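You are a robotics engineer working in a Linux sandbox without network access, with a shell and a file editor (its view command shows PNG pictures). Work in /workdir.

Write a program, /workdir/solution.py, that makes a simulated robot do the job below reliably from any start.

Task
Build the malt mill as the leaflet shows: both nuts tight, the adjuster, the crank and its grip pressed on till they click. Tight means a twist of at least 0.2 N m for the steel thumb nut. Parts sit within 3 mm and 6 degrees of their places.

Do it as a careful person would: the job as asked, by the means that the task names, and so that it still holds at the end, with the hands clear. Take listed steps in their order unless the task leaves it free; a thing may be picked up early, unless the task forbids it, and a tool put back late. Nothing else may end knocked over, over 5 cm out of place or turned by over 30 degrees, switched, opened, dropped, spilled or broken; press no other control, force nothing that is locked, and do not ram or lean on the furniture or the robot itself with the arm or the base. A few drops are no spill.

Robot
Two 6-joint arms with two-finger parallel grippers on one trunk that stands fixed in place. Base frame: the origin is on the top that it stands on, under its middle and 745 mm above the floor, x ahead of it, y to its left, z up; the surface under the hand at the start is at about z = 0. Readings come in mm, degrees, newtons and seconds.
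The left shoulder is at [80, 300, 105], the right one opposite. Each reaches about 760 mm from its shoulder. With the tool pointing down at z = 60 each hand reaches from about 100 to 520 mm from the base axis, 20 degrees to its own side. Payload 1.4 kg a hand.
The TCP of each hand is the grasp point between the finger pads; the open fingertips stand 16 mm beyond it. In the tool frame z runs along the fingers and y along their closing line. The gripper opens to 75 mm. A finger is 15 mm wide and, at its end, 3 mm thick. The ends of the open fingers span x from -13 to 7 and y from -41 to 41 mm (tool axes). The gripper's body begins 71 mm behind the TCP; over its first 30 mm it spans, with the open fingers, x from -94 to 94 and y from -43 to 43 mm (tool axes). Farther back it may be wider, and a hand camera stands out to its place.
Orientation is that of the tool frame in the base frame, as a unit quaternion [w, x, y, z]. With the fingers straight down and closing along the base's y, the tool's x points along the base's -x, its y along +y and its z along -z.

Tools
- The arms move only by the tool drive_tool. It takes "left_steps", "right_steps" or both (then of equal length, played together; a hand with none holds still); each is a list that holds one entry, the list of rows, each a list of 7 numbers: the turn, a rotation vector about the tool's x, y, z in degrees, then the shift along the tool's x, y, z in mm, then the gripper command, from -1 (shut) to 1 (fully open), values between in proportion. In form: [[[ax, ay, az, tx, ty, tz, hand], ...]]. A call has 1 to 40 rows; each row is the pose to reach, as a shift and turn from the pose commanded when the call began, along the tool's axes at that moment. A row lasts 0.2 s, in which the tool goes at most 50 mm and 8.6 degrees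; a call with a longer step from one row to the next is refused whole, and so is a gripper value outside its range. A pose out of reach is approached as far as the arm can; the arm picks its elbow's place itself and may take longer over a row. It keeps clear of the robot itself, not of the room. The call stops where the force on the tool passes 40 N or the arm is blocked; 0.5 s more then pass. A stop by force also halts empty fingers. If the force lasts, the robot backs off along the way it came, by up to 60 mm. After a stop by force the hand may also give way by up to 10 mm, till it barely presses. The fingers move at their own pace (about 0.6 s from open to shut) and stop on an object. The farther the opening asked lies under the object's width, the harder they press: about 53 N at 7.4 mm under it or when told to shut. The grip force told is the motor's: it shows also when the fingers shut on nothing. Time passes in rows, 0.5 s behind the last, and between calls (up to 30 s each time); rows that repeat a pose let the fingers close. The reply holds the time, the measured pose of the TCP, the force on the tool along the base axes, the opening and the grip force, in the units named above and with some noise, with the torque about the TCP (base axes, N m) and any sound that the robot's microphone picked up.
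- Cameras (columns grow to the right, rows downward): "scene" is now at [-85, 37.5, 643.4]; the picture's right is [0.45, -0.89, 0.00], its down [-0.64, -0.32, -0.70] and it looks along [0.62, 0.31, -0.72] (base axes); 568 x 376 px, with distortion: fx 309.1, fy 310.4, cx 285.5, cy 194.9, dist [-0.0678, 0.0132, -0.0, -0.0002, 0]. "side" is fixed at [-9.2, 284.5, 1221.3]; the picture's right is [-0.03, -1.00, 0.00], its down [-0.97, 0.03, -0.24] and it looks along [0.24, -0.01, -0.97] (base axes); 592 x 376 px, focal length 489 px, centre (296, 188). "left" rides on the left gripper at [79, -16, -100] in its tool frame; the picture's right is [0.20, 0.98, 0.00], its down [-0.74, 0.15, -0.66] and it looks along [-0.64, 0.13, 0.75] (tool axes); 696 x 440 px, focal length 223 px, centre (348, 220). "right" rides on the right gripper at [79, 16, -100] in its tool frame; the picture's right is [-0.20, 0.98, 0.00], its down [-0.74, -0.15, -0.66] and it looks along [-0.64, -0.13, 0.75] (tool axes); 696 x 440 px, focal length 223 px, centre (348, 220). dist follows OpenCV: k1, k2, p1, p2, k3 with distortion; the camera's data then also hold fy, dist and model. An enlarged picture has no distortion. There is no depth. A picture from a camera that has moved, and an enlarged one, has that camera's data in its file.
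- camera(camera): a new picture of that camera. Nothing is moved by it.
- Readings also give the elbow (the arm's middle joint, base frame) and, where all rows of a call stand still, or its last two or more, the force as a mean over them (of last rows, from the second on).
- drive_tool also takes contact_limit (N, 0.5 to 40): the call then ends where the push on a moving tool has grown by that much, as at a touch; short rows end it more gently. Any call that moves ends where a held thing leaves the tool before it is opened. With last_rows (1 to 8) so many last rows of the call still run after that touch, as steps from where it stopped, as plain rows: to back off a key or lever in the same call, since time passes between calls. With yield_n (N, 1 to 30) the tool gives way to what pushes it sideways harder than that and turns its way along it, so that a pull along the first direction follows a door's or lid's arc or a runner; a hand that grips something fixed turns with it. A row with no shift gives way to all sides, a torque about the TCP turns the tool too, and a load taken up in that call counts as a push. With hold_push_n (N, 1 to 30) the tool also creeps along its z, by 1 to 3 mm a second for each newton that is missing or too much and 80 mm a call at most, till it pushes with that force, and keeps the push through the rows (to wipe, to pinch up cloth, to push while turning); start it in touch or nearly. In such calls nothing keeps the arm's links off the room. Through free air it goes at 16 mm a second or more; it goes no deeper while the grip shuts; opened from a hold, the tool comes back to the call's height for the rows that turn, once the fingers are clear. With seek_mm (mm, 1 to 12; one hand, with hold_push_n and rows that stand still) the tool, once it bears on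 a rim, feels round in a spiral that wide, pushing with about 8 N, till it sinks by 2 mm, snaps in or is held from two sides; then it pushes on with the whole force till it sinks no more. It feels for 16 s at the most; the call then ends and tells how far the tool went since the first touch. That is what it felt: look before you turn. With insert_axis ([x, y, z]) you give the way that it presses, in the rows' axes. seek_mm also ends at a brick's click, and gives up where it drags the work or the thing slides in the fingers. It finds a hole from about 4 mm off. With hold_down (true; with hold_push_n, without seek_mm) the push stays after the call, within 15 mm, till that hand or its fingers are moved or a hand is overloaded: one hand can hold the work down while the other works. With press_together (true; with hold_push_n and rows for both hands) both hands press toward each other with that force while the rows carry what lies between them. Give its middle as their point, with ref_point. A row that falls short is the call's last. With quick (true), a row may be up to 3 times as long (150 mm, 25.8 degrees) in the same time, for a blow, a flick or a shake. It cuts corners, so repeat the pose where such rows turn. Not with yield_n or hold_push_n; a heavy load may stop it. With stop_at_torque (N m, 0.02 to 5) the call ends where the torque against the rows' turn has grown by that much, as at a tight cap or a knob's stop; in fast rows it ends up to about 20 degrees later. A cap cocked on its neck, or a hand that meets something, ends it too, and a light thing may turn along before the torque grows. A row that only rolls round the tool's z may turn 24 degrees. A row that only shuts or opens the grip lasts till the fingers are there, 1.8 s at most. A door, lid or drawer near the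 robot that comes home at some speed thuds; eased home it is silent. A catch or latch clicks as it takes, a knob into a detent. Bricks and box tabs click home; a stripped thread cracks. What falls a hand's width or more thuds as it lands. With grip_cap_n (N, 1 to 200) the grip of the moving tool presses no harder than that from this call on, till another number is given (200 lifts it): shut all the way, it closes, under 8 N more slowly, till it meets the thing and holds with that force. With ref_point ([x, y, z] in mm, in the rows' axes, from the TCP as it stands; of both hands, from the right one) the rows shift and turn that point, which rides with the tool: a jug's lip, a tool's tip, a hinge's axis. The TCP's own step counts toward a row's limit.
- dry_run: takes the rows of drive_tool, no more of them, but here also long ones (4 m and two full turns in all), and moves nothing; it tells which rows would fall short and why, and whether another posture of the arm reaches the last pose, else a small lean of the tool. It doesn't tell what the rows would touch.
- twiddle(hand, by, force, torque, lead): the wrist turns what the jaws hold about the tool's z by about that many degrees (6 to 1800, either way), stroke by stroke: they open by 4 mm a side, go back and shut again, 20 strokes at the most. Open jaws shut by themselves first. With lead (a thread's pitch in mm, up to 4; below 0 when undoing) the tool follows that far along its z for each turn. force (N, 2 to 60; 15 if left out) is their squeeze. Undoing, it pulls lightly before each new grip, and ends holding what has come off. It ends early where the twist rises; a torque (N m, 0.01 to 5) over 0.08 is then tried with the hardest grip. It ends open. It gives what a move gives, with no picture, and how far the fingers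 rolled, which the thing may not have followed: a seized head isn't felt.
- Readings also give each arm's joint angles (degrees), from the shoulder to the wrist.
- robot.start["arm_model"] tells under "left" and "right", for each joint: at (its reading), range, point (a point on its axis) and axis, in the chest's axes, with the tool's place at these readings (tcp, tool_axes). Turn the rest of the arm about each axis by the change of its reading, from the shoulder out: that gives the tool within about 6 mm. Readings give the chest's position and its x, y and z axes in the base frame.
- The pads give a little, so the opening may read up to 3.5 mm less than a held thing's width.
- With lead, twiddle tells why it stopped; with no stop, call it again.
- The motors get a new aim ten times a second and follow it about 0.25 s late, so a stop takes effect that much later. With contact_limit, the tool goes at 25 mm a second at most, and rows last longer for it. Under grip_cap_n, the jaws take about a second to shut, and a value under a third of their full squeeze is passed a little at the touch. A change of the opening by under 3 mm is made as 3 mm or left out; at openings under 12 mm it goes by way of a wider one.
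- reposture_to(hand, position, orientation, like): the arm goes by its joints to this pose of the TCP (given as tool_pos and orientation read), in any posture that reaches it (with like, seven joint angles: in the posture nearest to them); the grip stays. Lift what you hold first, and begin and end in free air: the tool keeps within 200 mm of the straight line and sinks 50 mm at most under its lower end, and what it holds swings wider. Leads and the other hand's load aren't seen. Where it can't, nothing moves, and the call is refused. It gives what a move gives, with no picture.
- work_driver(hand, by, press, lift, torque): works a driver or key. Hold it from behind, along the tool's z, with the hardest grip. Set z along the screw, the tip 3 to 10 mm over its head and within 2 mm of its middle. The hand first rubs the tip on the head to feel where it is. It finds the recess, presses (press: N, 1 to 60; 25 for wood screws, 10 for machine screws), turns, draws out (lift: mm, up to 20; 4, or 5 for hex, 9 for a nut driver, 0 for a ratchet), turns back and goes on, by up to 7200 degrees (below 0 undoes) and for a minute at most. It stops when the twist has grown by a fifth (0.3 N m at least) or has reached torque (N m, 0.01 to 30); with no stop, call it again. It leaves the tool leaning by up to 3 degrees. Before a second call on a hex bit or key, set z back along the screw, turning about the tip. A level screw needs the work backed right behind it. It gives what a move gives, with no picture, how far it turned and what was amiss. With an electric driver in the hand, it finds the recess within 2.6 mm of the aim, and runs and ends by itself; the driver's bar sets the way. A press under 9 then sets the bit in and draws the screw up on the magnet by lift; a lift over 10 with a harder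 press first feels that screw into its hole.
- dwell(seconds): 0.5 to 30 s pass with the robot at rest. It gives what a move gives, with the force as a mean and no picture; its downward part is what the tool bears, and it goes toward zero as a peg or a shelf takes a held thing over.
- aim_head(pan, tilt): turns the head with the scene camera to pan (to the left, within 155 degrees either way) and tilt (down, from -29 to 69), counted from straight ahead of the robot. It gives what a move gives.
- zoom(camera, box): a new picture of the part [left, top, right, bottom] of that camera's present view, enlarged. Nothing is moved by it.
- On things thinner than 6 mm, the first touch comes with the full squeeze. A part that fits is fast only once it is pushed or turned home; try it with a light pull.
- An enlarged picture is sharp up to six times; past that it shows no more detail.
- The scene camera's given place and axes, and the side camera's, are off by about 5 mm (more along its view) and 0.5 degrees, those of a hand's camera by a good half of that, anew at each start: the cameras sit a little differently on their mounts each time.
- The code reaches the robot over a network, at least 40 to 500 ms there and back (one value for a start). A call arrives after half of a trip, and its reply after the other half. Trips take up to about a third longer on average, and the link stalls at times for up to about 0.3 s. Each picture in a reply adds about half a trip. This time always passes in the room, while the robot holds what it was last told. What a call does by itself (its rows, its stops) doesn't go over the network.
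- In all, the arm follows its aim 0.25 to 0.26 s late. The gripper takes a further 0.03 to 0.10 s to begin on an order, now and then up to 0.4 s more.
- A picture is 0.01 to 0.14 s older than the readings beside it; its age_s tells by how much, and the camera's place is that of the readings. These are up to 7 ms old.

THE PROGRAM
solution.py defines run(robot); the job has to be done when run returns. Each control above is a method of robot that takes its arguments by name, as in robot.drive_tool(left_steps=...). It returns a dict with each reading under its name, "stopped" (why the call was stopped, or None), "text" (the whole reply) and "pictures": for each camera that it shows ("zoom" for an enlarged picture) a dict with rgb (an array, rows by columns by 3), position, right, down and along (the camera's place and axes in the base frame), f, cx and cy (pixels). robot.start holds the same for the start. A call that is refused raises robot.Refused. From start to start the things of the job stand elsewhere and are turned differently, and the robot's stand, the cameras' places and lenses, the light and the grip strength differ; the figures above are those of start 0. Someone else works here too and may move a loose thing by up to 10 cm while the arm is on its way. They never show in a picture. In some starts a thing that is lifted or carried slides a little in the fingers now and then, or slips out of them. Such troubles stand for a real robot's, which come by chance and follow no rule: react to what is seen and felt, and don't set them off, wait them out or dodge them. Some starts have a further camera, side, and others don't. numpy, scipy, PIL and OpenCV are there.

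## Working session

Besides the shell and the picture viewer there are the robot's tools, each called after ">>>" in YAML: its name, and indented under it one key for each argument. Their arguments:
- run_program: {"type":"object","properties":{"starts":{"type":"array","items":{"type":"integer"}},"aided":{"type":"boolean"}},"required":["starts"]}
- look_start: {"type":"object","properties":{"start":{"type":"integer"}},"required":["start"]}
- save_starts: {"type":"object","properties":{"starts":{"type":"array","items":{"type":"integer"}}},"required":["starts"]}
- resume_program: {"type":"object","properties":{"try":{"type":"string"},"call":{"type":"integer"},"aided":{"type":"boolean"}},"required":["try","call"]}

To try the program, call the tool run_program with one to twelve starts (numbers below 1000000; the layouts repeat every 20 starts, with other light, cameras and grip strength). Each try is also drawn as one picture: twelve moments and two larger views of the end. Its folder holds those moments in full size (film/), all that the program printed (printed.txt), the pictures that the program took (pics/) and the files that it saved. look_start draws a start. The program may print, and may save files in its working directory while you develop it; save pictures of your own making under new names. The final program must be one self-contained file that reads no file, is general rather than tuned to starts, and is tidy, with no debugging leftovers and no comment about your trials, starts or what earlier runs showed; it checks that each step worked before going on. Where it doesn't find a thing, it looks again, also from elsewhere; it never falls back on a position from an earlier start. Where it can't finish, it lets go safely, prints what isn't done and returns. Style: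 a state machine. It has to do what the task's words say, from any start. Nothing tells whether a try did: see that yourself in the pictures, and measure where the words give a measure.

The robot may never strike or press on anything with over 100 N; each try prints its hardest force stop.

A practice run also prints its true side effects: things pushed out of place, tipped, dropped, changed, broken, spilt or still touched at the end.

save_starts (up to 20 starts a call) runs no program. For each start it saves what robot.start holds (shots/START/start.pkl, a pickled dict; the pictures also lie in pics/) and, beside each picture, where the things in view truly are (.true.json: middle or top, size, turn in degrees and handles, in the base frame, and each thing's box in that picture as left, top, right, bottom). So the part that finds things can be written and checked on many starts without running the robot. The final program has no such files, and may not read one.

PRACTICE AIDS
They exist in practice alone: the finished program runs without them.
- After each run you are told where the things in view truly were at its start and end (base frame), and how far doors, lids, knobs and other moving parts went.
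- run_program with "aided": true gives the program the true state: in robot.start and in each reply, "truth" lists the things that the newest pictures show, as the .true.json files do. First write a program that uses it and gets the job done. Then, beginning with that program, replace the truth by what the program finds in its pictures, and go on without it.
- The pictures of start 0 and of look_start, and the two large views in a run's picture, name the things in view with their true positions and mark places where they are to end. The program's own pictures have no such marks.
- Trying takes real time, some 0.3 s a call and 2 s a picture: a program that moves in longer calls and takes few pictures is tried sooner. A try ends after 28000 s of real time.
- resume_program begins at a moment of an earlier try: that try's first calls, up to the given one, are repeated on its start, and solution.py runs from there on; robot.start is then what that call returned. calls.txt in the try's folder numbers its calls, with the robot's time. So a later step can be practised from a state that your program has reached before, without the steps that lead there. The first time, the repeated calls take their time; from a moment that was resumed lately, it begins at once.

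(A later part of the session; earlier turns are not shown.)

```bash
cd /workdir; cat src/g_*.py src/h_*.py src/i_*.py
```

```text
# ---------------------------------------------------------------- keeping clear of things

def finger_balls():
    """Balls (x, y, z, radius) that fill a finger whose inner face is y = 0."""
    balls = []
    for z in (14.5, 10, 5, -1, -8, -16, -25, -35, -47, -60):
        radius = np.interp(-z, [-14.5, 0, 20, 35, 50], [1.5, 2.8, 5, 8, 13])
        back = np.interp(-z, [-16, 0, 20, 35, 60], [-6, -18, -32, -55, -95]) + radius
        count = int((7.5 - radius - back) / max(4.5, 1.5 * radius)) + 2
        balls += [(x, radius, z, radius) for x in np.linspace(back, 7.5 - radius, count)]
    return np.array(balls)


FINGER_BALLS = finger_balls()
HAND_BALLS = np.array(
    [(x, y, -81, 13) for x in np.linspace(-86, -2, 6) for y in np.linspace(-34, 34, 5)]
    + [(-44, 0, -105, 35), (-44, 0, -130, 35), (-86, 0, -103, 24), (-44, 0, -166, 46), (87, -17, -110, 22)]
    + [(*point, 12) for point in np.linspace((-5, -2, -127), (70, -15, -109), 6)])
WRIST_BALLS = np.array([(50, 0, -74, 36), (73, 0, -74, 38), (45, 0, -30, 36)])
FOREARM_BALLS = np.array([(245, 0, 60, 50), (195, 0, 60, 40), (145, 0, 60, 40), (95, 0, 60, 40), (0, 0, 0, 55)])
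SHOULDER = Shape().lathe([(44, -105), (44, -45), (62, -45), (62, 0)]).box((0, 0, -98), (80, 204, 14))
UPPER_LINK = Shape().lathe([(46, -30), (46, UPPER_ARM)])
FAR = 40.0


def balls_around(shape):
    """Balls (x, y, z, radius) that roughly fill a shape."""
    balls = []
    for solid in shape.solids:
        radius = max(solid.half[0] if solid.is_round else solid.half.min(), 4)
        spans = np.maximum(solid.half - radius / 2, 0) * [not solid.is_round, not solid.is_round, 1]
        offsets = np.stack(grid(*[np.linspace(-span, span, int(2 * span / max(radius, 12)) + 1 + (span > 4))
                                  if span > 4 else [0] for span in spans]), 1)
        balls += [(*point, 1.15 * radius) for point in solid.centre + offsets]
    return np.array(balls)


class Room:
    """The things that the arm and what it holds must keep clear of."""

    def __init__(self):
        self.calibration, self.things, self.held = Calibration(), [], None
        self.random = np.random.default_rng(0)
        self.dislike = np.zeros((3, 3))  # weighs the tool's axes at random, so that a failed plan is not made again

    def balls(self, joints, opening, held):
        """The centres of the balls around the hand, its load and the forearm in each posture, and their radii."""
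        shoulder, elbow, knuckle, _, tool = [self.calibration.foot @ frame for frame in link_frames(joints)]
        finger = FINGER_BALLS + [0, opening / 2, 0, 0]
        hand = [finger, finger * [1, -1, 1, 1], HAND_BALLS]
        if held:
            load = balls_around(held.kind.shape)
            hand.append(np.c_[apply(held.frame, load[:, :3]), load[:, 3]])
        hand = np.concatenate(hand)
        links = (tool, hand), (knuckle, WRIST_BALLS), (elbow, FOREARM_BALLS)
        centres = np.concatenate([apply(frame, balls[:, :3]) for frame, balls in links], 1)
        return centres, np.concatenate([balls[:, 3] for _, balls in links]), shoulder

    def gaps(self, joints, opening, held=None, things=None):
        """The least gap to the table, to the arm itself and to each thing, for each posture."""
        centres, radii, shoulder = self.balls(joints, opening, held)
        hand, hand_radii = centres[:, :-len(FOREARM_BALLS)], radii[:-len(FOREARM_BALLS)]
        gaps = [(centres[..., 2] - radii).min(1)]
        for shape, local in ((SHOULDER, hand - ARM_FOOT), (UPPER_LINK, apply(inverse(shoulder), hand))):
            gaps.append((shape.distance(local) - hand_radii).min(1))
        lowest, highest = (centres - radii[:, None]).min(1) - FAR, (centres + radii[:, None]).max(1) + FAR
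        for thing in self.things if things is None else things:
            corners, gap = thing.corners(), np.full(len(joints), FAR)
            near = np.all((lowest < corners.max(0)) & (highest > corners.min(0)), 1)
            if near.any():
                gap[near] = (thing.kind.shape.distance(apply(inverse(thing.frame), centres[near])) - radii).min(1)
            gaps.append(gap)
        return np.minimum(np.stack(gaps, 1), FAR)

    def clearance(self, joints, opening):
        return self.gaps(joints, opening, self.held).min(1)

    def way_out(self, tool, opening):
        """The postures along the best straight way from a tight pose of the tool into free space."""
        ways = [UP] + list(unit(apply(spins(45), [1, 0, 1]))) + list(unit(apply(spins(45), [1, 0, 0.2])))
        if not self.held:
            ways = [backing_way(tool), -tool[:3, 2]] + [unit(way - tool[:3, 1] * (way @ tool[:3, 1])) for way in ways]
        options, steps = [], np.arange(0, 121, 4.0)
        for rank, way in enumerate(ways):
            path = self.calibration.solve(shift(np.outer(steps, way)) @ tool)
            path = path[:max(np.argmin(np.r_[joint_room(path - self.calibration.errors[0]), -1] > 0), 1)]
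            gaps = self.gaps(path, opening, self.held)
            closer = np.cumsum(np.maximum(np.minimum(gaps[0], 3) - gaps, 0).sum(1))
            costs = 5 * closer + 2 * np.maximum(14 - gaps.min(1), 0) + 0.1 * np.abs(steps[:len(path)] - 32) + min(rank, 2)
            options.append((costs.min(), path[:costs.argmin() + 1]))
        path = min(options, key=lambda option: option[0])[1]
        return np.concatenate([path[:1], path])

    def route(self, start, goal, opening):
        """A fine chain of postures from start to goal, and the clearance along it."""
        nodes, legs = np.array([start, goal]), {}
        ends = self.clearance(nodes, opening)

        def tightest(a, b):
            if (a, b) not in legs:
                path = np.linspace(nodes[a], nodes[b], int(spans[a, b] / 9) + 2)
                gaps = self.clearance(path, opening)
                excused = (ends - 1 + 0.15 * length(landmarks(path)[:, None] - marks[None, :2]).max(-1)).min(1)
                legs[a, b] = path, gaps, gaps[gaps < excused].min(initial=FAR)
            return legs[a, b][2]

        for attempt, margin in enumerate((10, 10, 9, 7, 6, 5, 4, 4)):
            marks = landmarks(nodes)
            spans = length(marks[:, None] - marks[None]).max(-1) + 25
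            for _ in range(100):
                costs = spans * (1 + spans / 300 * (attempt > 1))
                for (a, b), (_, _, gap) in legs.items():
                    costs[a, b] = np.inf if gap < margin else spans[a, b]
                before = dijkstra(costs, indices=0, return_predecessors=True)[1]
                if before[1] < 0:
                    break
                chain = [1]
                while chain[0]:
                    chain.insert(0, before[chain[0]])
                pairs = list(zip(chain, chain[1:]))
                if all(tightest(a, b) >= margin for a, b in pairs):
                    return [np.concatenate([legs[pair][index] for pair in pairs]) for index in (0, 1)]
            nodes = np.concatenate([nodes, self.waypoints(start, goal, opening, 1 + attempt / 2)] + [
                self.climb(end, opening) for end, gap in zip(nodes, ends) if attempt % 2 and gap < 25])
        raise Trouble("no free way for the arm")

    def waypoints(self, start, goal, opening, width):
        """Free postures above and around the straight way."""
        share = np.clip(self.random.uniform(-0.6, 1.6, (60, 1)), 0, 1)
        raised = self.random.uniform(0, 1, (60, 1)) * [0, -22, -14, 8, 0, 0] * width ** 0.5
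        joints = start + share * (goal - start) + raised + self.random.normal(0, 1, (60, 6)) * [3, 3, 4, 8, 6, 8] * width
        joints = np.clip(joints, WORK_MIN + 5, WORK_MAX - 5)
        return joints[self.clearance(joints, opening) > 15][:16]

    def climb(self, joints, opening):
        """Postures that lead from a tight one up into free space."""
        chain = [joints]
        for _ in range(15):
            steps = self.random.normal([0, -0.7, -0.5, 0.3, 0, 0], [0.5, 1, 1, 1.5, 1.5, 1.5], (40, 6))
            tries = np.clip(chain[-1] + steps, WORK_MIN + 4, WORK_MAX - 4)
            worth = np.minimum(self.clearance(tries, opening), 25) + 0.3 * forward(tries)[:, 2, 3]
            chain.append(tries[worth.argmax()])
        return chain[3::3]


def landmarks(joints):
    """Points that tell how far the hand moves between postures."""
    return apply(forward(joints), [[0, 0, 40], [87, -17, -110], [-95, 0, -80], [-44, 0, -200]])


# ---------------------------------------------------------------- moving the arm

OPEN, SHUT = 75.0, 0.0
FIRM, GENTLE = 200, 15  # caps on the grip's force


class Arm:
    """Drives the left arm by its true joint angles, making up for its give under a load."""

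    def __init__(self, robot, room):
        self.robot, self.room, self.reply = robot, room, robot.start
        self.aim = self.reading = read_joints(robot.start)
        self.bias, self.ways = np.zeros(6), np.zeros(6)
        self.jaws, self.squeeze, self.load, self.clicks = OPEN, FIRM, Load(), 0
        self.target = self.joints

    @property
    def stance(self):
        return Stance(self.reading - BACKLASH * self.ways, sum(joint_torques(self.reading, self.load)))

    @property
    def joints(self):
        return self.room.calibration.joints(self.stance)

    @property
    def tool(self):
        return self.room.calibration.tool(self.joints)

    @property
    def width(self):
        return self.reply["left_grip_width"]

    @property
    def push(self):
        """The upward force on the tool."""
        return self.reply["left_wrist_force"][2]

    @property
    def twist(self):
        """The torque on the tool about the upright through the TCP."""
        return self.reply["left_wrist_torque"][2]

    def call(self, control, **arguments):
        try:
            return getattr(self.robot, control)(**arguments)
        except self.robot.Refused as refusal:
            raise Trouble(f"the robot refuses: {refusal}") from refusal

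    def move(self, control, **arguments):
        self.reply = self.call(control, **arguments)
        self.reading = read_joints(self.reply)
        self.clicks += "click" in self.reply["text"]

    def reset(self):
        """Gives the robot a known aim at the place where the arm stands."""
        self.aim = np.clip(self.reading - MOTOR_GIVE * joint_torques(self.reading, self.load)[1],
                           JOINT_MIN + 1, JOINT_MAX - 1)
        tool = forward(self.aim)
        orientation = np.roll(Rotation.from_matrix(tool[:3, :3]).as_quat(), 1)
        self.move("reposture_to", hand="left", position=tool[:3, 3].tolist(), orientation=orientation.tolist())
        self.target, self.bias = self.joints, np.zeros(6)

    def send(self, commands, jaws, quick):
        """Plays motor commands, one or more rows for each."""
        rows, last = [], self.aim
        for command, opening in zip(np.clip(commands, JOINT_MIN + 0.3, JOINT_MAX - 0.3), jaws):
            step = to_twist(inverse(forward(last)) @ forward(command))
            count = int(max(length(step[:3]) / (24 if quick else 7.5), length(step[3:]) / 45)) + 1
            rows += [(joints, opening) for joints in np.linspace(last, command, count + 1)[1:]]
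            last = command
        for first in range(0, len(rows), 40):
            back = inverse(forward(self.aim))
            steps = [[*to_twist(back @ forward(joints)).tolist(), 2 * float(opening) / OPEN - 1]
                     for joints, opening in rows[first:first + 40]]
            self.move("drive_tool", left_steps=[steps], grip_cap_n=self.squeeze, quick=quick)
            self.aim, self.jaws = rows[first + len(steps) - 1]
            if self.reply["stopped"]:
                self.aim, self.target = self.reading, self.joints
                raise Trouble(self.reply["stopped"])

    def play(self, path, load=None, jaws=None, quick=False):
        """Goes through the postures, one for each row, while the load changes evenly to the given one."""
        path, load = np.atleast_2d(path), load or self.load
        if np.isnan(path).any():
            raise Trouble("out of reach")
        for step in np.diff(path, axis=0, prepend=[self.target]):
            self.ways = np.clip(self.ways + 5 * step, -1, 1)
        share = np.linspace(0, 1, len(path) + 1)[1:, None]
        commands = ((1 - share) * self.room.calibration.command(path, self.load)
                    + share * self.room.calibration.command(path, load))
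        self.target, self.load = path[-1], load
        self.send(commands + self.bias, np.broadcast_to(self.jaws if jaws is None else jaws, len(path)), quick)

    def glide(self, path, clearance, fastest=45.0, **changes):
        """Follows a fine chain of postures, the slower the less room there is and the nearer its ends are."""
        steps = length(np.diff(landmarks(path), axis=0)).max(1) + 1e-6
        done = np.cumsum(steps) - steps / 2
        pace = np.minimum(4 + 0.8 * np.maximum(clearance, 0)[1:], 3 + 0.6 * np.minimum(done, steps.sum() - done))
        time = np.r_[0, np.cumsum(steps / np.minimum(pace, fastest))]
        times = np.r_[np.linspace(0, time[-1], int(time[-1]) + 2)[1:], time[-1]]
        self.play(np.stack([np.interp(times, time, angles) for angles in path.T], 1), **changes)

    def travel(self, goal, jaws=None):
        """Goes to a posture by a way that is clear of all things."""
        self.bias = np.zeros(6)
        self.glide(*self.room.route(self.target, goal, max(self.width, jaws or 0)), jaws=jaws)

    def line(self, tool, count):
        """The postures along the straight line from the present target to a pose of the tool."""
        start = self.room.calibration.tool(self.target)
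        twist = offset_from(tool, start)
        path = self.room.calibration.solve(np.array([nudge(start, twist * share) for share in np.linspace(0, 1, count)]))
        if np.isnan(path).any():
            raise Trouble("out of reach")
        return path

    def slide(self, tool, fastest=12.0, **changes):
        """Goes straight to a pose of the tool."""
        self.glide(self.line(tool, 20), np.full(20, FAR), fastest, **changes)

    def lag(self, point=(0, 0, 0)):
        """How far a point of the tool lies off its target."""
        return apply(self.tool - self.room.calibration.tool(self.target), point)

    def settle(self, point=(0, 0, 0)):
        """Works off what is left between the target and the place that a point of the tool has got to."""
        for _ in range(2):
            if length(self.lag(point)) < 1.1:
                break
            self.bias += 0.6 * (self.target - self.joints)
            self.play([self.target] * 2)

    def set_jaws(self, opening, load=None):
        self.play([self.target] * 3, load, opening)


# ---------------------------------------------------------------- taking pictures

def take_view(arm, points):
    """An enlarged picture of the hand's camera that takes in the points."""
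    calibration = arm.room.calibration
    local = apply(inverse(arm.tool @ calibration.mount), points)
    pixels = np.clip(local[:, :2] / np.maximum(local[:, 2:], 20) * FOCAL + PICTURE / 2, 0, PICTURE)
    half = PICTURE / 2 * np.clip((np.ptp(pixels, axis=0) / PICTURE).max(), 1 / 6, 1)
    middle = np.clip((pixels.min(0) + pixels.max(0)) / 2, half, PICTURE - half)
    box = np.round(np.r_[middle - half, middle + half]).astype(int).tolist()
    picture = arm.call("zoom", camera="left", box=box)["pictures"]["zoom"]
    axes = Rotation.from_matrix(np.c_[picture["right"], picture["down"], picture["along"]]).as_matrix()
    arm.reading = backward(pose(axes @ CAMERA_MOUNT[:3, :3].T, arm.reply["left_tool_pos"]))
    return View(picture, arm.stance, arm.width).place(calibration)


def share_in_view(calibration, tools, points, opening):
    """The share of the points that the camera has in its picture, past the gripper, in each pose of the tool."""
    in_tool = apply(inverse(tools), points)
    local = apply(inverse(calibration.mount), in_tool)
    inside = np.all(np.abs(local[..., :2]) * FOCAL < local[..., 2:] * (PICTURE / 2 - 6), -1)
    hidden = gripper_hides(in_tool.reshape(-1, 3), calibration.mount[:3, 3], opening).reshape(inside.shape)
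    return (inside & ~hidden).mean(1)


def viewpoints(room, points, distances, tilts, opening, above=0.0):
    """Free postures above a height in which the camera sees the points, and the way from them to the camera in each."""
    def draw(low, high):
        return room.random.uniform(low, high, 8000)

    sight = (shift(points.mean(0)) @ turn(2, draw(0, 360)) @ turn(1, draw(*tilts))
             @ shift(np.outer(draw(*distances), UP)) @ turn(0, 180) @ turn(2, draw(0, 360)))
    tools = sight @ turn(0, draw(-32, 15)) @ turn(1, draw(-42, 42)) @ inverse(room.calibration.mount)
    joints = room.calibration.solve(tools)
    usable = np.flatnonzero(joint_room(joints) > 7)
    if len(usable):
        seen = share_in_view(room.calibration, tools[usable], points, opening)
        usable = usable[seen >= min(np.quantile(seen, 0.7), 0.95)][:300]
        centres, radii, _ = room.balls(joints[usable], opening, room.held)
        usable = usable[(room.clearance(joints[usable], opening) > 15) & ((centres[..., 2] - radii).min(1) > above)]
    return joints[usable], -sight[usable, :3, 2]


def patch(middle, reach):
    """Points that cover a level disc around the middle."""
    return middle + np.concatenate([apply(spins(30), [reach, 0, 0]), apply(spins(60), [reach / 2, 0, 0])])


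def effort(joints, start):
    """How far the hand has to go from the start to each posture."""
    return length(landmarks(joints) - landmarks(start)).max(-1) + 0.5 * np.abs(joints - start).max(-1)


def around(point, reach):
    """The corners of a cube around the point."""
    return point + reach * np.stack(grid(*[(-1, 1)] * 3), 1)
```

```bash
cd /workdir; cat src/j_*.py src/k_*.py
```

```text
# ---------------------------------------------------------------- calibrating on the mill's base

def level(place):
    """The pose of the base that stands on the mat at x, y and a heading."""
    return shift([*place[:2], MAT_TOP + MILL_FLOOR]) @ turn(2, place[2])


def laid_flat(view, image, corner, cell, counts):
    """A view's image laid onto the level plane of the corner, with its columns along x and its rows along y."""
    lens = np.array([[view.focal, 0, view.centre[0]], [0, view.focal, view.centre[1]], [0, 0, 1]])
    to_pixels = lens @ view.camera[:3, :3].T @ np.c_[[cell, 0, 0], [0, cell, 0], corner - view.camera[:3, 3]]
    return cv2.warpPerspective(image, to_pixels, tuple(map(int, counts)), borderValue=[np.nan] * 3,
                               flags=cv2.INTER_LINEAR | cv2.WARP_INVERSE_MAP)


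def spot_base(view, middle):
    """The pose of the base, found from its red plate, or None."""
    corner = np.r_[middle[:2] - 300, MAT_TOP + MILL_FLOOR]
    red, green, blue = np.moveaxis(np.nan_to_num(laid_flat(view, view.smooth, corner, 2, (300, 300))), -1, 0)
    mask = (red > 1.12 * green + 8) & (green - blue < 0.45 * (red - green))
    mask = cv2.morphologyEx(mask.astype(np.uint8), cv2.MORPH_OPEN, np.ones((3, 3)))
    fits = []
    for contour in cv2.findContours(mask, cv2.RETR_EXTERNAL, cv2.CHAIN_APPROX_NONE)[0]:
        centre, sides, angle = cv2.minAreaRect(contour)
        if 50 < max(sides) < 110 and 18 < min(sides) < 45:
            angle = (angle + 90 * (sides[1] > sides[0])) % 180
            guess = level([*corner[:2] + 2 * np.array(centre), angle])
            fits.append(sight_base(view, guess, 18))
    best = max(fits, key=lambda fit: fit.support, default=None)
    return best.frame if best and best.support > 0.45 else None


def sight_base(view, guess, reach):
    """Fits the base to one picture, in which it may lie off the guess by the reach."""
    frame = best_of(BASE.shape, displaced(guess, reach, 3, (-4, -2, 0, 2, 4)), [view], 3)[0]
    frame = refine(BASE.shape, frame, [view], [2, 2, 4, 15, 15, 15], (5, 3.5, 2)).frame
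    frame = best_of(BASE.shape, tipped(frame, 7, 0.7), [view], 1.5)[0]
    return refine(BASE.shape, frame, [view], [4, 4, 4, 15, 15, 15], (2, 1.2, 0.8, 0.5, 0.3))


def calibrate(sightings):
    """The calibration and the pose of the base that best explain the sightings: (stance, base as the camera saw it)."""
    stances, seen = zip(*sightings)
    stance = Stance(np.array([s.joints for s in stances]), np.array([s.torques for s in stances]))
    count = len(Calibration.SPREAD)

    def bases(calibration):
        return calibration.tool(calibration.joints(stance)) @ calibration.mount @ np.array(seen)

    def misses(unknowns):
        found, base = bases(Calibration.from_deviations(unknowns[:count])), level(unknowns[count:])
        turns = Rotation.from_matrix(found[:, :3, :3] @ base[:3, :3].T).as_rotvec(degrees=True)
        errors = np.c_[turns / 0.1, (found[:, :3, 3] - base[:3, 3]) / 0.4].ravel()
        return np.r_[unknowns[:count], errors / (1 + (errors / 3) ** 2) ** 0.25]

    first = bases(Calibration())[0]
    unknowns = least_squares(misses, np.r_[np.zeros(count), first[:2, 3], heading(first[:3, 0])], method="lm").x
    return Calibration.from_deviations(unknowns[:count]), level(unknowns[count:])


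# ---------------------------------------------------------------- finding the loose parts

CELL = 2.0


@dataclass
class Find:
    thing: Thing
    score: float


def ranked(finds):
    return sorted(finds, key=lambda find: -find.score)


def colour_misses(seen, colour):
    """How the seen colours differ from a colour in tint and brightness, each in its usual spread."""
    red, green, blue = np.moveaxis(np.log(np.add(seen, 4) / np.add(colour, 4)), -1, 0)
    return np.stack([(red - green) / 0.08, (blue - green) / 0.11, green / 0.35], -1)


class Sweep:
    """What several views show together on level planes over an area, apart from the known things."""

    def __init__(self, views, low, high, known, floors):
        self.views, self.low, self.known, self.floors = views, np.array(low[:2]), known, np.array(floors)
        self.counts = np.array([fft.next_fast_len(int(span / CELL)) for span in np.subtract(high, low)[:2]])
        self.images, self.planes = [self.masked(view) for view in views], {}

    def masked(self, view):
        """The view's image, with NaN on the known parts, on what is kept out of, and along the fixtures' edges."""
        shown = view.behind([thing for thing in self.known if thing.kind in PARTS]).shows(view.level_points(0), 0)
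        shown &= view.behind([thing for thing in self.known if thing.is_block]).shows(view.level_points(45), 0)
        shown = shown.reshape(-1, len(np.arange(2, view.size[0], 4))).astype(np.float32)
        shown = cv2.resize(shown, tuple(map(int, view.size)))
        for thing in self.known:
            if thing.kind in (BENCH, BASE):
                for pixel in view.outline(thing.kind.shape, thing.frame, 1.5)[1]:
                    cv2.circle(shown, tuple(map(int, np.round(pixel))), 2, 0, -1)
        return np.where(shown[..., None] > 0.9, view.smooth, np.nan)

    def plane(self, height):
        """The spectrum of the edges and the colours on the plane at a height."""
        if height not in self.planes:
            edges, weights = np.zeros(self.counts[::-1], np.complex64), np.full(self.counts[::-1], 0.01)
            colours = np.zeros((*weights.shape, 3))
            for view, image in zip(self.views, self.images):
                nadir, above = (view.camera[:2, 3] - self.low) / CELL, (view.camera[2, 3] - height) / CELL
                first, last = [np.clip(nadir + side * 1.2 * above, 0, self.counts).astype(int) for side in (-1, 1)]
                if np.all(last - first > 4):
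                    corner = np.r_[self.low + (first - 0.25) * CELL, height]
                    flat = cv2.resize(laid_flat(view, image, corner, CELL / 2, 2 * (last - first)), None, fx=0.5, fy=0.5)
                    seen, window = edge_field(flat, 2 + view.grain), np.s_[first[1]:last[1], first[0]:last[0]]
                    rows, columns = np.ogrid[window]
                    slant = ((columns - nadir[0]) ** 2 + (rows - nadir[1]) ** 2) / above ** 2
                    weight = np.isfinite(seen) / (1 + slant) ** 6
                    edges[window] += np.nan_to_num(seen) * weight
                    colours[window] += np.nan_to_num(flat) * weight[..., None]
                    weights[window] += weight
            self.planes[height] = (fft.fft2((edges / weights).astype(np.complex64)),
                                   np.uint8(colours / np.maximum(weights - 0.01, 1e-6)[..., None]))
        return self.planes[height]

    def hunches(self, kind):
        """The poses in which the part, as seen from above, fits the edges and the colours best."""
        found = []
        for turns in kind.lies:
            points, ways, face, height = from_above(kind, turns)
            spectra, colours = map(np.array, zip(*[self.plane(4 * round((floor + height) / 4)) for floor in self.floors]))
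            best, best_yaw = np.zeros((2, *spectra.shape), np.float32)
            for yaw in [0] if kind.is_round and turns[1] % 180 == 0 else np.arange(0, 360, 650 / kind.shape.size):
                rotation, template = turn(2, yaw)[:2, :2], np.zeros(spectra.shape[1:], np.complex64)
                columns, rows = np.round(points @ rotation.T / CELL).astype(int).T
                np.add.at(template, (rows, columns), -doubled(ways @ rotation.T) / (len(points) + 15))
                scores = fft.ifft2(spectra * fft.fft2(template).conj()).real
                best_yaw[scores > best] = yaw
                np.maximum(best, scores, out=best)
            peaks = levels, rows, columns = np.nonzero((best == ndimage.maximum_filter(best, (3, 7, 7))) & (best > 0.15))
            places = shift(np.c_[self.low + CELL * np.c_[columns, rows], self.floors[levels]]) @ turn(2, best_yaw[peaks])
            cells = np.clip(np.round((apply(places, face)[..., :2] - self.low) / CELL), 0, self.counts - 1).astype(int)
            seen = np.median(colours[levels[:, None], cells[..., 1], cells[..., 0]], 1)
            scores = best[peaks] - 0.07 * np.maximum(length(colour_misses(seen, kind.colour)) - 1.5, 0)
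            resting = kind.resting(turns)
            found += [Find(Thing(kind, places[i] @ resting), scores[i]) for i in np.argsort(-scores)[:200]]
        return ranked(found)


@cache
def from_above(kind, turns):
    """What shows a resting part from above: points and directions of edges, points on its face, their usual height."""
    frame = kind.resting(turns)
    eye = apply(inverse(frame), 320 * UP)
    points, ways = kind.shape.edges(eye, 1.5, True)
    clear = ~kind.shape.hides(points, eye, -0.05)
    points, ways = apply(frame, points[clear]), ways[clear] @ frame[:3, :3].T
    height = np.median(points[:, 2])
    plain = (np.abs(points[:, 2] - height) < 20) & (np.abs(ways[:, 2]) < 0.8)
    face = apply(frame, kind.shape.skin[~kind.shape.hides(kind.shape.skin, eye)])
    return points[plain, :2], unit(ways[plain, :2]), face[::len(face) // 40 + 1] * [0.9, 0.9, 1], height


def views_of(thing, views, others, count=4):
    """The views that show most of the thing, and largest."""
    middle, points = thing.middle(), thing.skin()[::7]
    views = [view for view in views if np.all(np.abs(view.project(middle) / view.size - 0.5) < 0.5)]
    worth = np.array([view.shows(points).mean() ** 4 / view.mm_per_pixel(middle) for view in views])
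    best = np.argsort(-worth)[:count]
    return [views[index].among(others, thing) for index in best if worth[index] > 0.2 * worth.max()]


def off_colour(thing, views):
    """How unlike its kind the body and the tip of the thing are coloured in the views; up to 2 is usual."""
    samples, tip = [view.colours(thing) for view in views], thing.kind.tip
    start = tip[0] if tip else np.inf
    bodies = [np.median(seen[heights < start], 0) for heights, seen in samples if np.sum(heights < start) > 3]
    tips = [np.quantile(length(colour_misses(seen[heights >= start], tip[1])), 0.25)
            for heights, seen in samples if np.sum(heights >= start) > 3]
    return length(np.median(colour_misses(bodies, thing.kind.colour), 0)) if bodies else 9.0, min(tips, default=0.0)


def home_in(thing, views, supports):
    """Fits a resting part that lies within some mm and degrees of its guessed pose; a true one scores above 0.5."""
    kind = thing.kind
    shape, frame = Shape().add(kind.shape, -kind.middle), thing.frame @ shift(kind.middle)
    lean = 5 if abs(frame[2, 2]) < 0.99 or not kind.is_round else 1
    frame = best_of(shape, np.concatenate([displaced(shift(height * UP) @ frame, 4.5, 1.5, (-3, 0, 3))
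                                           for height in ((-4, -2, 0) if lean > 1 else (0,))]), views, 2)[0]
    if lean > 1:
        frame = best_of(shape, tipped(frame, 16, 2), views, 2)[0]
    fit = refine(shape, frame, views, [lean, lean, 5, 3, 3, 1.5], (2.0, 1.2, 0.8, 0.5))
    thing = Thing(kind, fit.frame @ shift(-kind.middle))
    body, tip = off_colour(thing, views)
    return Find(thing, fit.support + 0.5 * best_of(shape, fit.frame[None], views, 1)[1] - 0.15 * max(body - 2, 0)
                - np.clip(0.07 * (tip - 2), 0, 0.3) - np.clip(0.04 * (abs(thing.gap(supports)) - 2), 0, 0.25))


def twins(thing):
    """What the thing is easily mistaken for: the other roller, itself end for end or, if small, lying in any way."""
    kind, band = thing.kind, thing.kind.bands[0]
    if kind.shape.size < 45:
        return [Thing(kind, shift(thing.middle() - apply(frame, kind.middle)) @ frame) for turns in kind.lies
                for frame in spins(24 if turns[1] % 180 else 360) @ kind.resting(turns)]
    if kind in (TUBE, PLATE):
        return []
    middle = (0, 0, (band.low + band.high) / 2) if kind.is_round else (CRANK_ARM / 2, 0, 28)
    frames = [thing.frame @ shift(middle) @ turn(axis, 180) @ shift(np.negative(middle))
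              for axis in ((0,) if kind.is_round else (0, 1, 2))]
    kinds = ROLLERS if kind in ROLLERS else (kind,)
    return [Thing(kind, frame) for kind in kinds for frame in frames] + [
        Thing(other, thing.frame) for other in kinds if other is not kind]


def glance(thing, views):
    """The thing moved by a few mm to where it agrees best with the views, and how well."""
    frame = best_of(thing.kind.shape, displaced(thing.frame, 4.5, 1.5, (-3, 0, 3)), views, 2)[0]
    frame, agreement = best_of(thing.kind.shape, displaced(frame, 1.5, 0.75), views, 1)
    return Find(Thing(thing.kind, frame), agreement)


def identify(thing, views, supports):
    """The best fit of a guessed part or of one of its twins."""
    finds = [home_in(thing, views, supports)]
    if finds[0].score > 0.15:
        others = ranked(glance(twin.dropped(supports), views) for twin in twins(finds[0].thing))
        finds += [home_in(other.thing, views, supports) for other in others[:3]]
    return ranked(finds)[0]


def finds_of(kind, tries, sweep, spent):
    """Follows up the best hunches for a kind, except for those near to a spent one."""
    leads, finds = [], []
    for hunch in sweep.hunches(kind):
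        if any(other.distance(hunch.thing.middle()) < 4 for other in sweep.known if other.is_block):
            continue
        thing = hunch.thing.dropped(sweep.known)
        if abs(thing.middle() - hunch.thing.middle())[2] < 18 and not any(map(thing.resembles, spent)):
            views = views_of(thing, sweep.views, sweep.known)
            if views:
                promise = hunch.score + glance(thing, views).score - 0.1 * max(off_colour(thing, views)[0], 1.5)
                leads.append((promise, thing, views))
        if len(leads) >= 5 * tries:
            break
    for _, thing, views in sorted(leads, key=lambda lead: -lead[0])[:tries]:
        if not any(find.score > 0.85 and find.thing.distance(thing.middle()) < 0 for find in finds):
            finds.append(identify(thing, views, sweep.known))
    return finds


def find_parts(wanted, sweep, spent=(), patience=3):
    """The likeliest parts of the wanted kinds (a list, with repeats) that the sweep shows."""
    finds, parts = [], []
    for kind in dict.fromkeys(wanted):
        finds += finds_of(kind, patience + 2 * wanted.count(kind), sweep, spent)
    for find in ranked(finds):
        thing, solid = find.thing, [thing for thing in sweep.known if not thing.is_block]
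        if (find.score > 0.3 and sum(part.thing.kind is thing.kind for part in parts) < wanted.count(thing.kind)
                and not any(map(thing.overlaps, solid + [part.thing for part in parts]))
                and not any(map(thing.resembles, spent))):
            parts.append(find)
    return parts


# ---------------------------------------------------------------- choosing grasps

FINGER_FACE = np.array([[1, 0, 6.5], [0, 1, 16], [-0.85, 0.53, 13.9], [0, -1, 14]])  # a x + b z <= c
PAD_POINTS = np.array([[0, 0, 13], [-0.5, 0, 10], [-1.5, 0, 6], [-3, 0, 0]])


@dataclass
class Grasp:
    frame: np.ndarray  # the tool in the part's frame
    width: float
    flaw: float


@cache
def grasps_of(kind):
    """The grasps that hold a part, each with a figure for how poorly."""
    grasps = []
    for band in kind.bands:
        heights = np.linspace(band.low + 2, band.high - 2, int(np.sqrt(band.high - band.low)) + 2)
        height, tilt, point, side = grid(heights, np.arange(-180, 180, 10), range(len(PAD_POINTS)),
                                         [0] if kind.is_round else [0, 180])
        frames = turn(2, side) @ shift(np.outer(height, UP)) @ turn(1, 180 + tilt) @ shift(-PAD_POINTS[point])
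        along = np.arange(band.low + 0.25, band.high, 0.5)
        touch = np.all(apply(inverse(frames), np.outer(along, UP))[..., ::2] @ FINGER_FACE[:, :2].T < FINGER_FACE[:, 2], -1)
        chord = touch.sum(1) / 2 + 0.1
        lever = length(apply(band.frame, np.outer(touch @ along / (2 * chord), UP)) - kind.centre)
        flaws = 25 / chord + kind.weight * lever / chord / 3 + 0.15 * np.maximum(PAD_POINTS[point, 2] - 6, 0)
        frames, finger = band.frame @ frames, FINGER_BALLS + [0, band.width / 2 + 0.5, 0, 0]
        balls = np.concatenate([finger, finger * [1, -1, 1, 1], HAND_BALLS + [0, 0, 0, 3], [[*CAMERA_MOUNT[:3, 3], 32]]])
        free = np.all(kind.shape.distance(apply(frames, balls[:, :3])) > balls[:, 3], 1)
        grasps += [Grasp(frames[i], band.width, flaws[i]) for i in np.flatnonzero(free & (chord > 4.5))]
    return grasps


@dataclass
class Spot:
    """Where a part is taken or left: poses that are all as good, its way up from there, and how hard it is pressed.

    Near the top of its way the part may lean (a rotation vector), so that the wrist reaches that high.
    """
    frames: np.ndarray
    rise: float
    push: float = 0.0
    lean: np.ndarray = field(default_factory=lambda: np.zeros(3))

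    def lift(self, height):
        """The move that takes the part this far up its way."""
        origin = self.frames[0, :3, 3]
        share = np.clip(1 - (self.rise - height) / 28, 0, 1)
        return from_twist(np.r_[share * self.lean, origin + height * UP]) @ shift(-origin)


def alike(thing, step=12):
    """The poses in which a part is the same as in its own."""
    kind, frames = thing.kind, thing.frame[None]
    if kind.reversible:
        frames = np.concatenate([frames, frames @ shift(kind.centre) @ turn(0, 180) @ shift(np.negative(kind.centre))])
    turns = spins(step if kind.is_round else 180 if kind is PLATE else 360)
    return (frames[:, None] @ turns).reshape(-1, 4, 4)


def backing_way(tools):
    """The way in which open fingers leave a part: between upwards and backwards, but not sideways."""
    across = tools[..., :3, 1]
    return unit(unit(UP - across * across[..., 2:]) - tools[..., :3, 2])


def strain(calibration, tools, push=0.0):
    """The posture for each pose of the tool, and how awkward it is; infinite where the joints do not get there."""
    joints = calibration.solve(tools)
    room = joint_room(joints - calibration.errors[0])
    if push:
        room[room > 0] = np.minimum(room[room > 0], joint_room(calibration.command(joints[room > 0], Load(push * UP))))
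    return joints, np.where(room > 2, 12 / np.maximum(room, 2), np.inf)


def hardships(room, spot, grasps, others, slack):
    """For each grasp, how hard it is at its best on the spot, and the part's pose for that."""
    tools = spot.frames[None] @ np.array([grasp.frame for grasp in grasps])[:, None]
    stages = [tools, shift(25 * backing_way(tools)) @ tools]
    stages += [spot.lift(height) @ tools for height in np.arange(spot.rise, 10, -20)]
    postures, costs = zip(*[strain(room.calibration, stage, spot.push * (stage is tools)) for stage in stages])
    costs, widths = np.max(costs, 0), np.array([grasp.width for grasp in grasps])
    costs[apply(tools, HAND_BALLS[::4, :3])[..., 2].min(-1) < 12] = np.inf
    worst = np.zeros(costs.shape)
    for joints in postures:
        for width in set(widths):
            rows, columns = np.nonzero(np.isfinite(costs + worst) & (widths == width)[:, None])
            for first in range(0, len(rows), 500):
                some = rows[first:first + 500], columns[first:first + 500]
                gaps = room.gaps(joints[some], width + 2 * slack, things=others).min(1)
                worst[some] = np.maximum(worst[some], np.where(gaps > 0.8, 10 / (np.abs(gaps) + 1), np.inf))
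    costs += worst + (spot.push > 15) * 0.3 * length(np.array([grasp.frame[:2, 3] for grasp in grasps]))[:, None]
    costs += np.maximum(np.sum(tools[..., :3, :3] * room.dislike, (-1, -2)), 0)
    return costs.min(1), spot.frames[costs.argmin(1)]


@dataclass
class Plan:
    """How a part is moved: the grasp, how far the fingers stand off it when open, and its poses before and after."""
    cost: float
    grasp: Grasp
    slack: float
    source: np.ndarray
    target: np.ndarray
    spot: Spot


def free_place(room, bench, part):
    """The place on the mat with most room around it, well within the arm's reach."""
    x, y = grid(np.arange(-100, 81, 20), np.arange(-300, 301, 20))
    places = apply(bench.frame, np.c_[x, y, np.full(len(x), MAT_TOP)])
    spaces = [thing.distance(places + 5 * UP) for thing in room.things if thing not in (part, bench)]
    spaces += [length(places - apply(bench.frame, fixture)) - 30 for fixture in (*STANDS, CRANK_REST, (100, 0, MAT_TOP))]
    worth = np.minimum(np.min(spaces, 0), 130) - 0.3 * np.abs(length((places - ARM_FOOT)[:, :2]) - 330)
    return places[worth.argmax()]


def stages_of(room, bench, part):
    """The spots on the mat where a part may be put down."""
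    place, kind = free_place(room, bench, part), part.kind
    return [Spot(alike(Thing(kind, shift(place + UP) @ turn(2, yaw) @ kind.resting(turns)), 90), 25)
            for turns in kind.stages for yaw in range(0, 360, 30)]


def anywhere(room, bench, part):
    """All spots on the mat as one."""
    return Spot(np.concatenate([spot.frames for spot in stages_of(room, bench, part)]), 25)


def plan_move(room, bench, part, goal, rise=25):
    """The first move on a part's easiest way to its goal, which may lead over the mat to grasp it anew, or None."""
    kind, others = part.kind, [thing for thing in room.things if thing is not part]
    grasps, plans = grasps_of(kind), []
    flaws = np.array([grasp.flaw for grasp in grasps])
    spots = [Spot(alike(part), rise), goal] + stages_of(room, bench, part)
    for slack in (5, 2.5):
        table = []
        for count in (2, len(spots)):
            table += [hardships(room, spot, grasps, others, slack) for spot in spots[len(table):count]]
            costs = np.array([cost for cost, _ in table])
            moves = costs[:, None] + costs[None] + flaws + 10 / slack
            totals, before = dijkstra(moves.min(-1) + 5 + 2 * kind.weight, indices=1, return_predecessors=True)
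            if np.isfinite(totals[0]):
                best, after = moves[0, before[0]].argmin(), before[0]
                plans.append(Plan(totals[0], grasps[best], slack, table[0][1][best], table[after][1][best], spots[after]))
                if totals[0] - 2 * kind.weight < (25 if count == 2 else 55):
                    return plans[-1]
    return min(plans, key=lambda plan: plan.cost, default=None)


def plan_leaving(room, grasp, spot):
    """How the part that is held with a grasp is left on a spot."""
    for slack in (5, 2):
        (cost,), (target,) = hardships(room, spot, [grasp], room.things, slack)
        if np.isfinite(cost):
            return Plan(cost, grasp, slack, None, target, spot)
    raise Trouble("the part cannot be left there as it is held")


def goal_of(step, base):
    """The spot where the hand leaves the part of a step."""
    seat = Thing(step.kind, base.frame @ shift(np.add(step.seat, step.drop * UP)))
    outward = unit((seat.middle() - ARM_FOOT) * [1, 1, 0])
    return Spot(alike(seat), step.entry - step.drop + 5, step.push, step.lean * np.cross(outward, UP))


STROKE_OPENING, FINGERTIP = 33.0, np.array([0, 0, 16.0])


def plan_strokes(room, nut, seat):
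    """The grasp with which a nut can be turned farthest on its way to its seat, and the first and last angle of that."""
    others, options = [thing for thing in room.things if thing is not nut], []
    turns = turn(2, np.arange(0, -360, -5))
    for grasp in grasps_of(NUT):
        if grasp.frame[2, 2] < -0.5 and grasp.flaw < 4:
            free = np.ones(len(turns), bool)
            for height in (0, 8):
                joints, costs = strain(room.calibration, seat @ shift(height * UP) @ turns @ grasp.frame)
                free &= costs < 3
                if free.any():
                    free[free] = room.gaps(joints[free], STROKE_OPENING, things=others).min(1) > 3
            reaches = [np.argmin(np.roll(free, -first)) for first in range(len(free))]
            first, reach = -5.0 * np.argmax(reaches), 5.0 * (max(reaches) - 1)
            options.append((reach - 15 * grasp.flaw + room.random.normal(0, 3), grasp, first, first - reach))
    _, grasp, first, last = max(options, key=lambda option: option[0])
    if first - last < 30:
        raise Trouble("no room to turn the nut")
    return grasp, first, last


def plan_poke(room, point):
    """The pose of the tool in which the shut fingertips press best on a point from above."""
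    yaw, tilt = grid(np.arange(0, 360, 10), np.arange(-60, 61, 5))
    tools = shift(point) @ turn(2, yaw) @ turn(1, 180 + tilt) @ shift(-FINGERTIP)
    joints, costs = strain(room.calibration, shift(15 * UP) @ tools)
    costs += strain(room.calibration, tools, CLICK_PUSH)[1] + 0.05 * np.abs(tilt)
    usable = np.flatnonzero(np.isfinite(costs))
    if not len(usable):
        raise Trouble("no way to press on the part")
    gaps = room.gaps(joints[usable], SHUT).min(1)
    return tools[usable[np.argmin(costs[usable] + 30 / np.maximum(gaps, 0.1))]]
```

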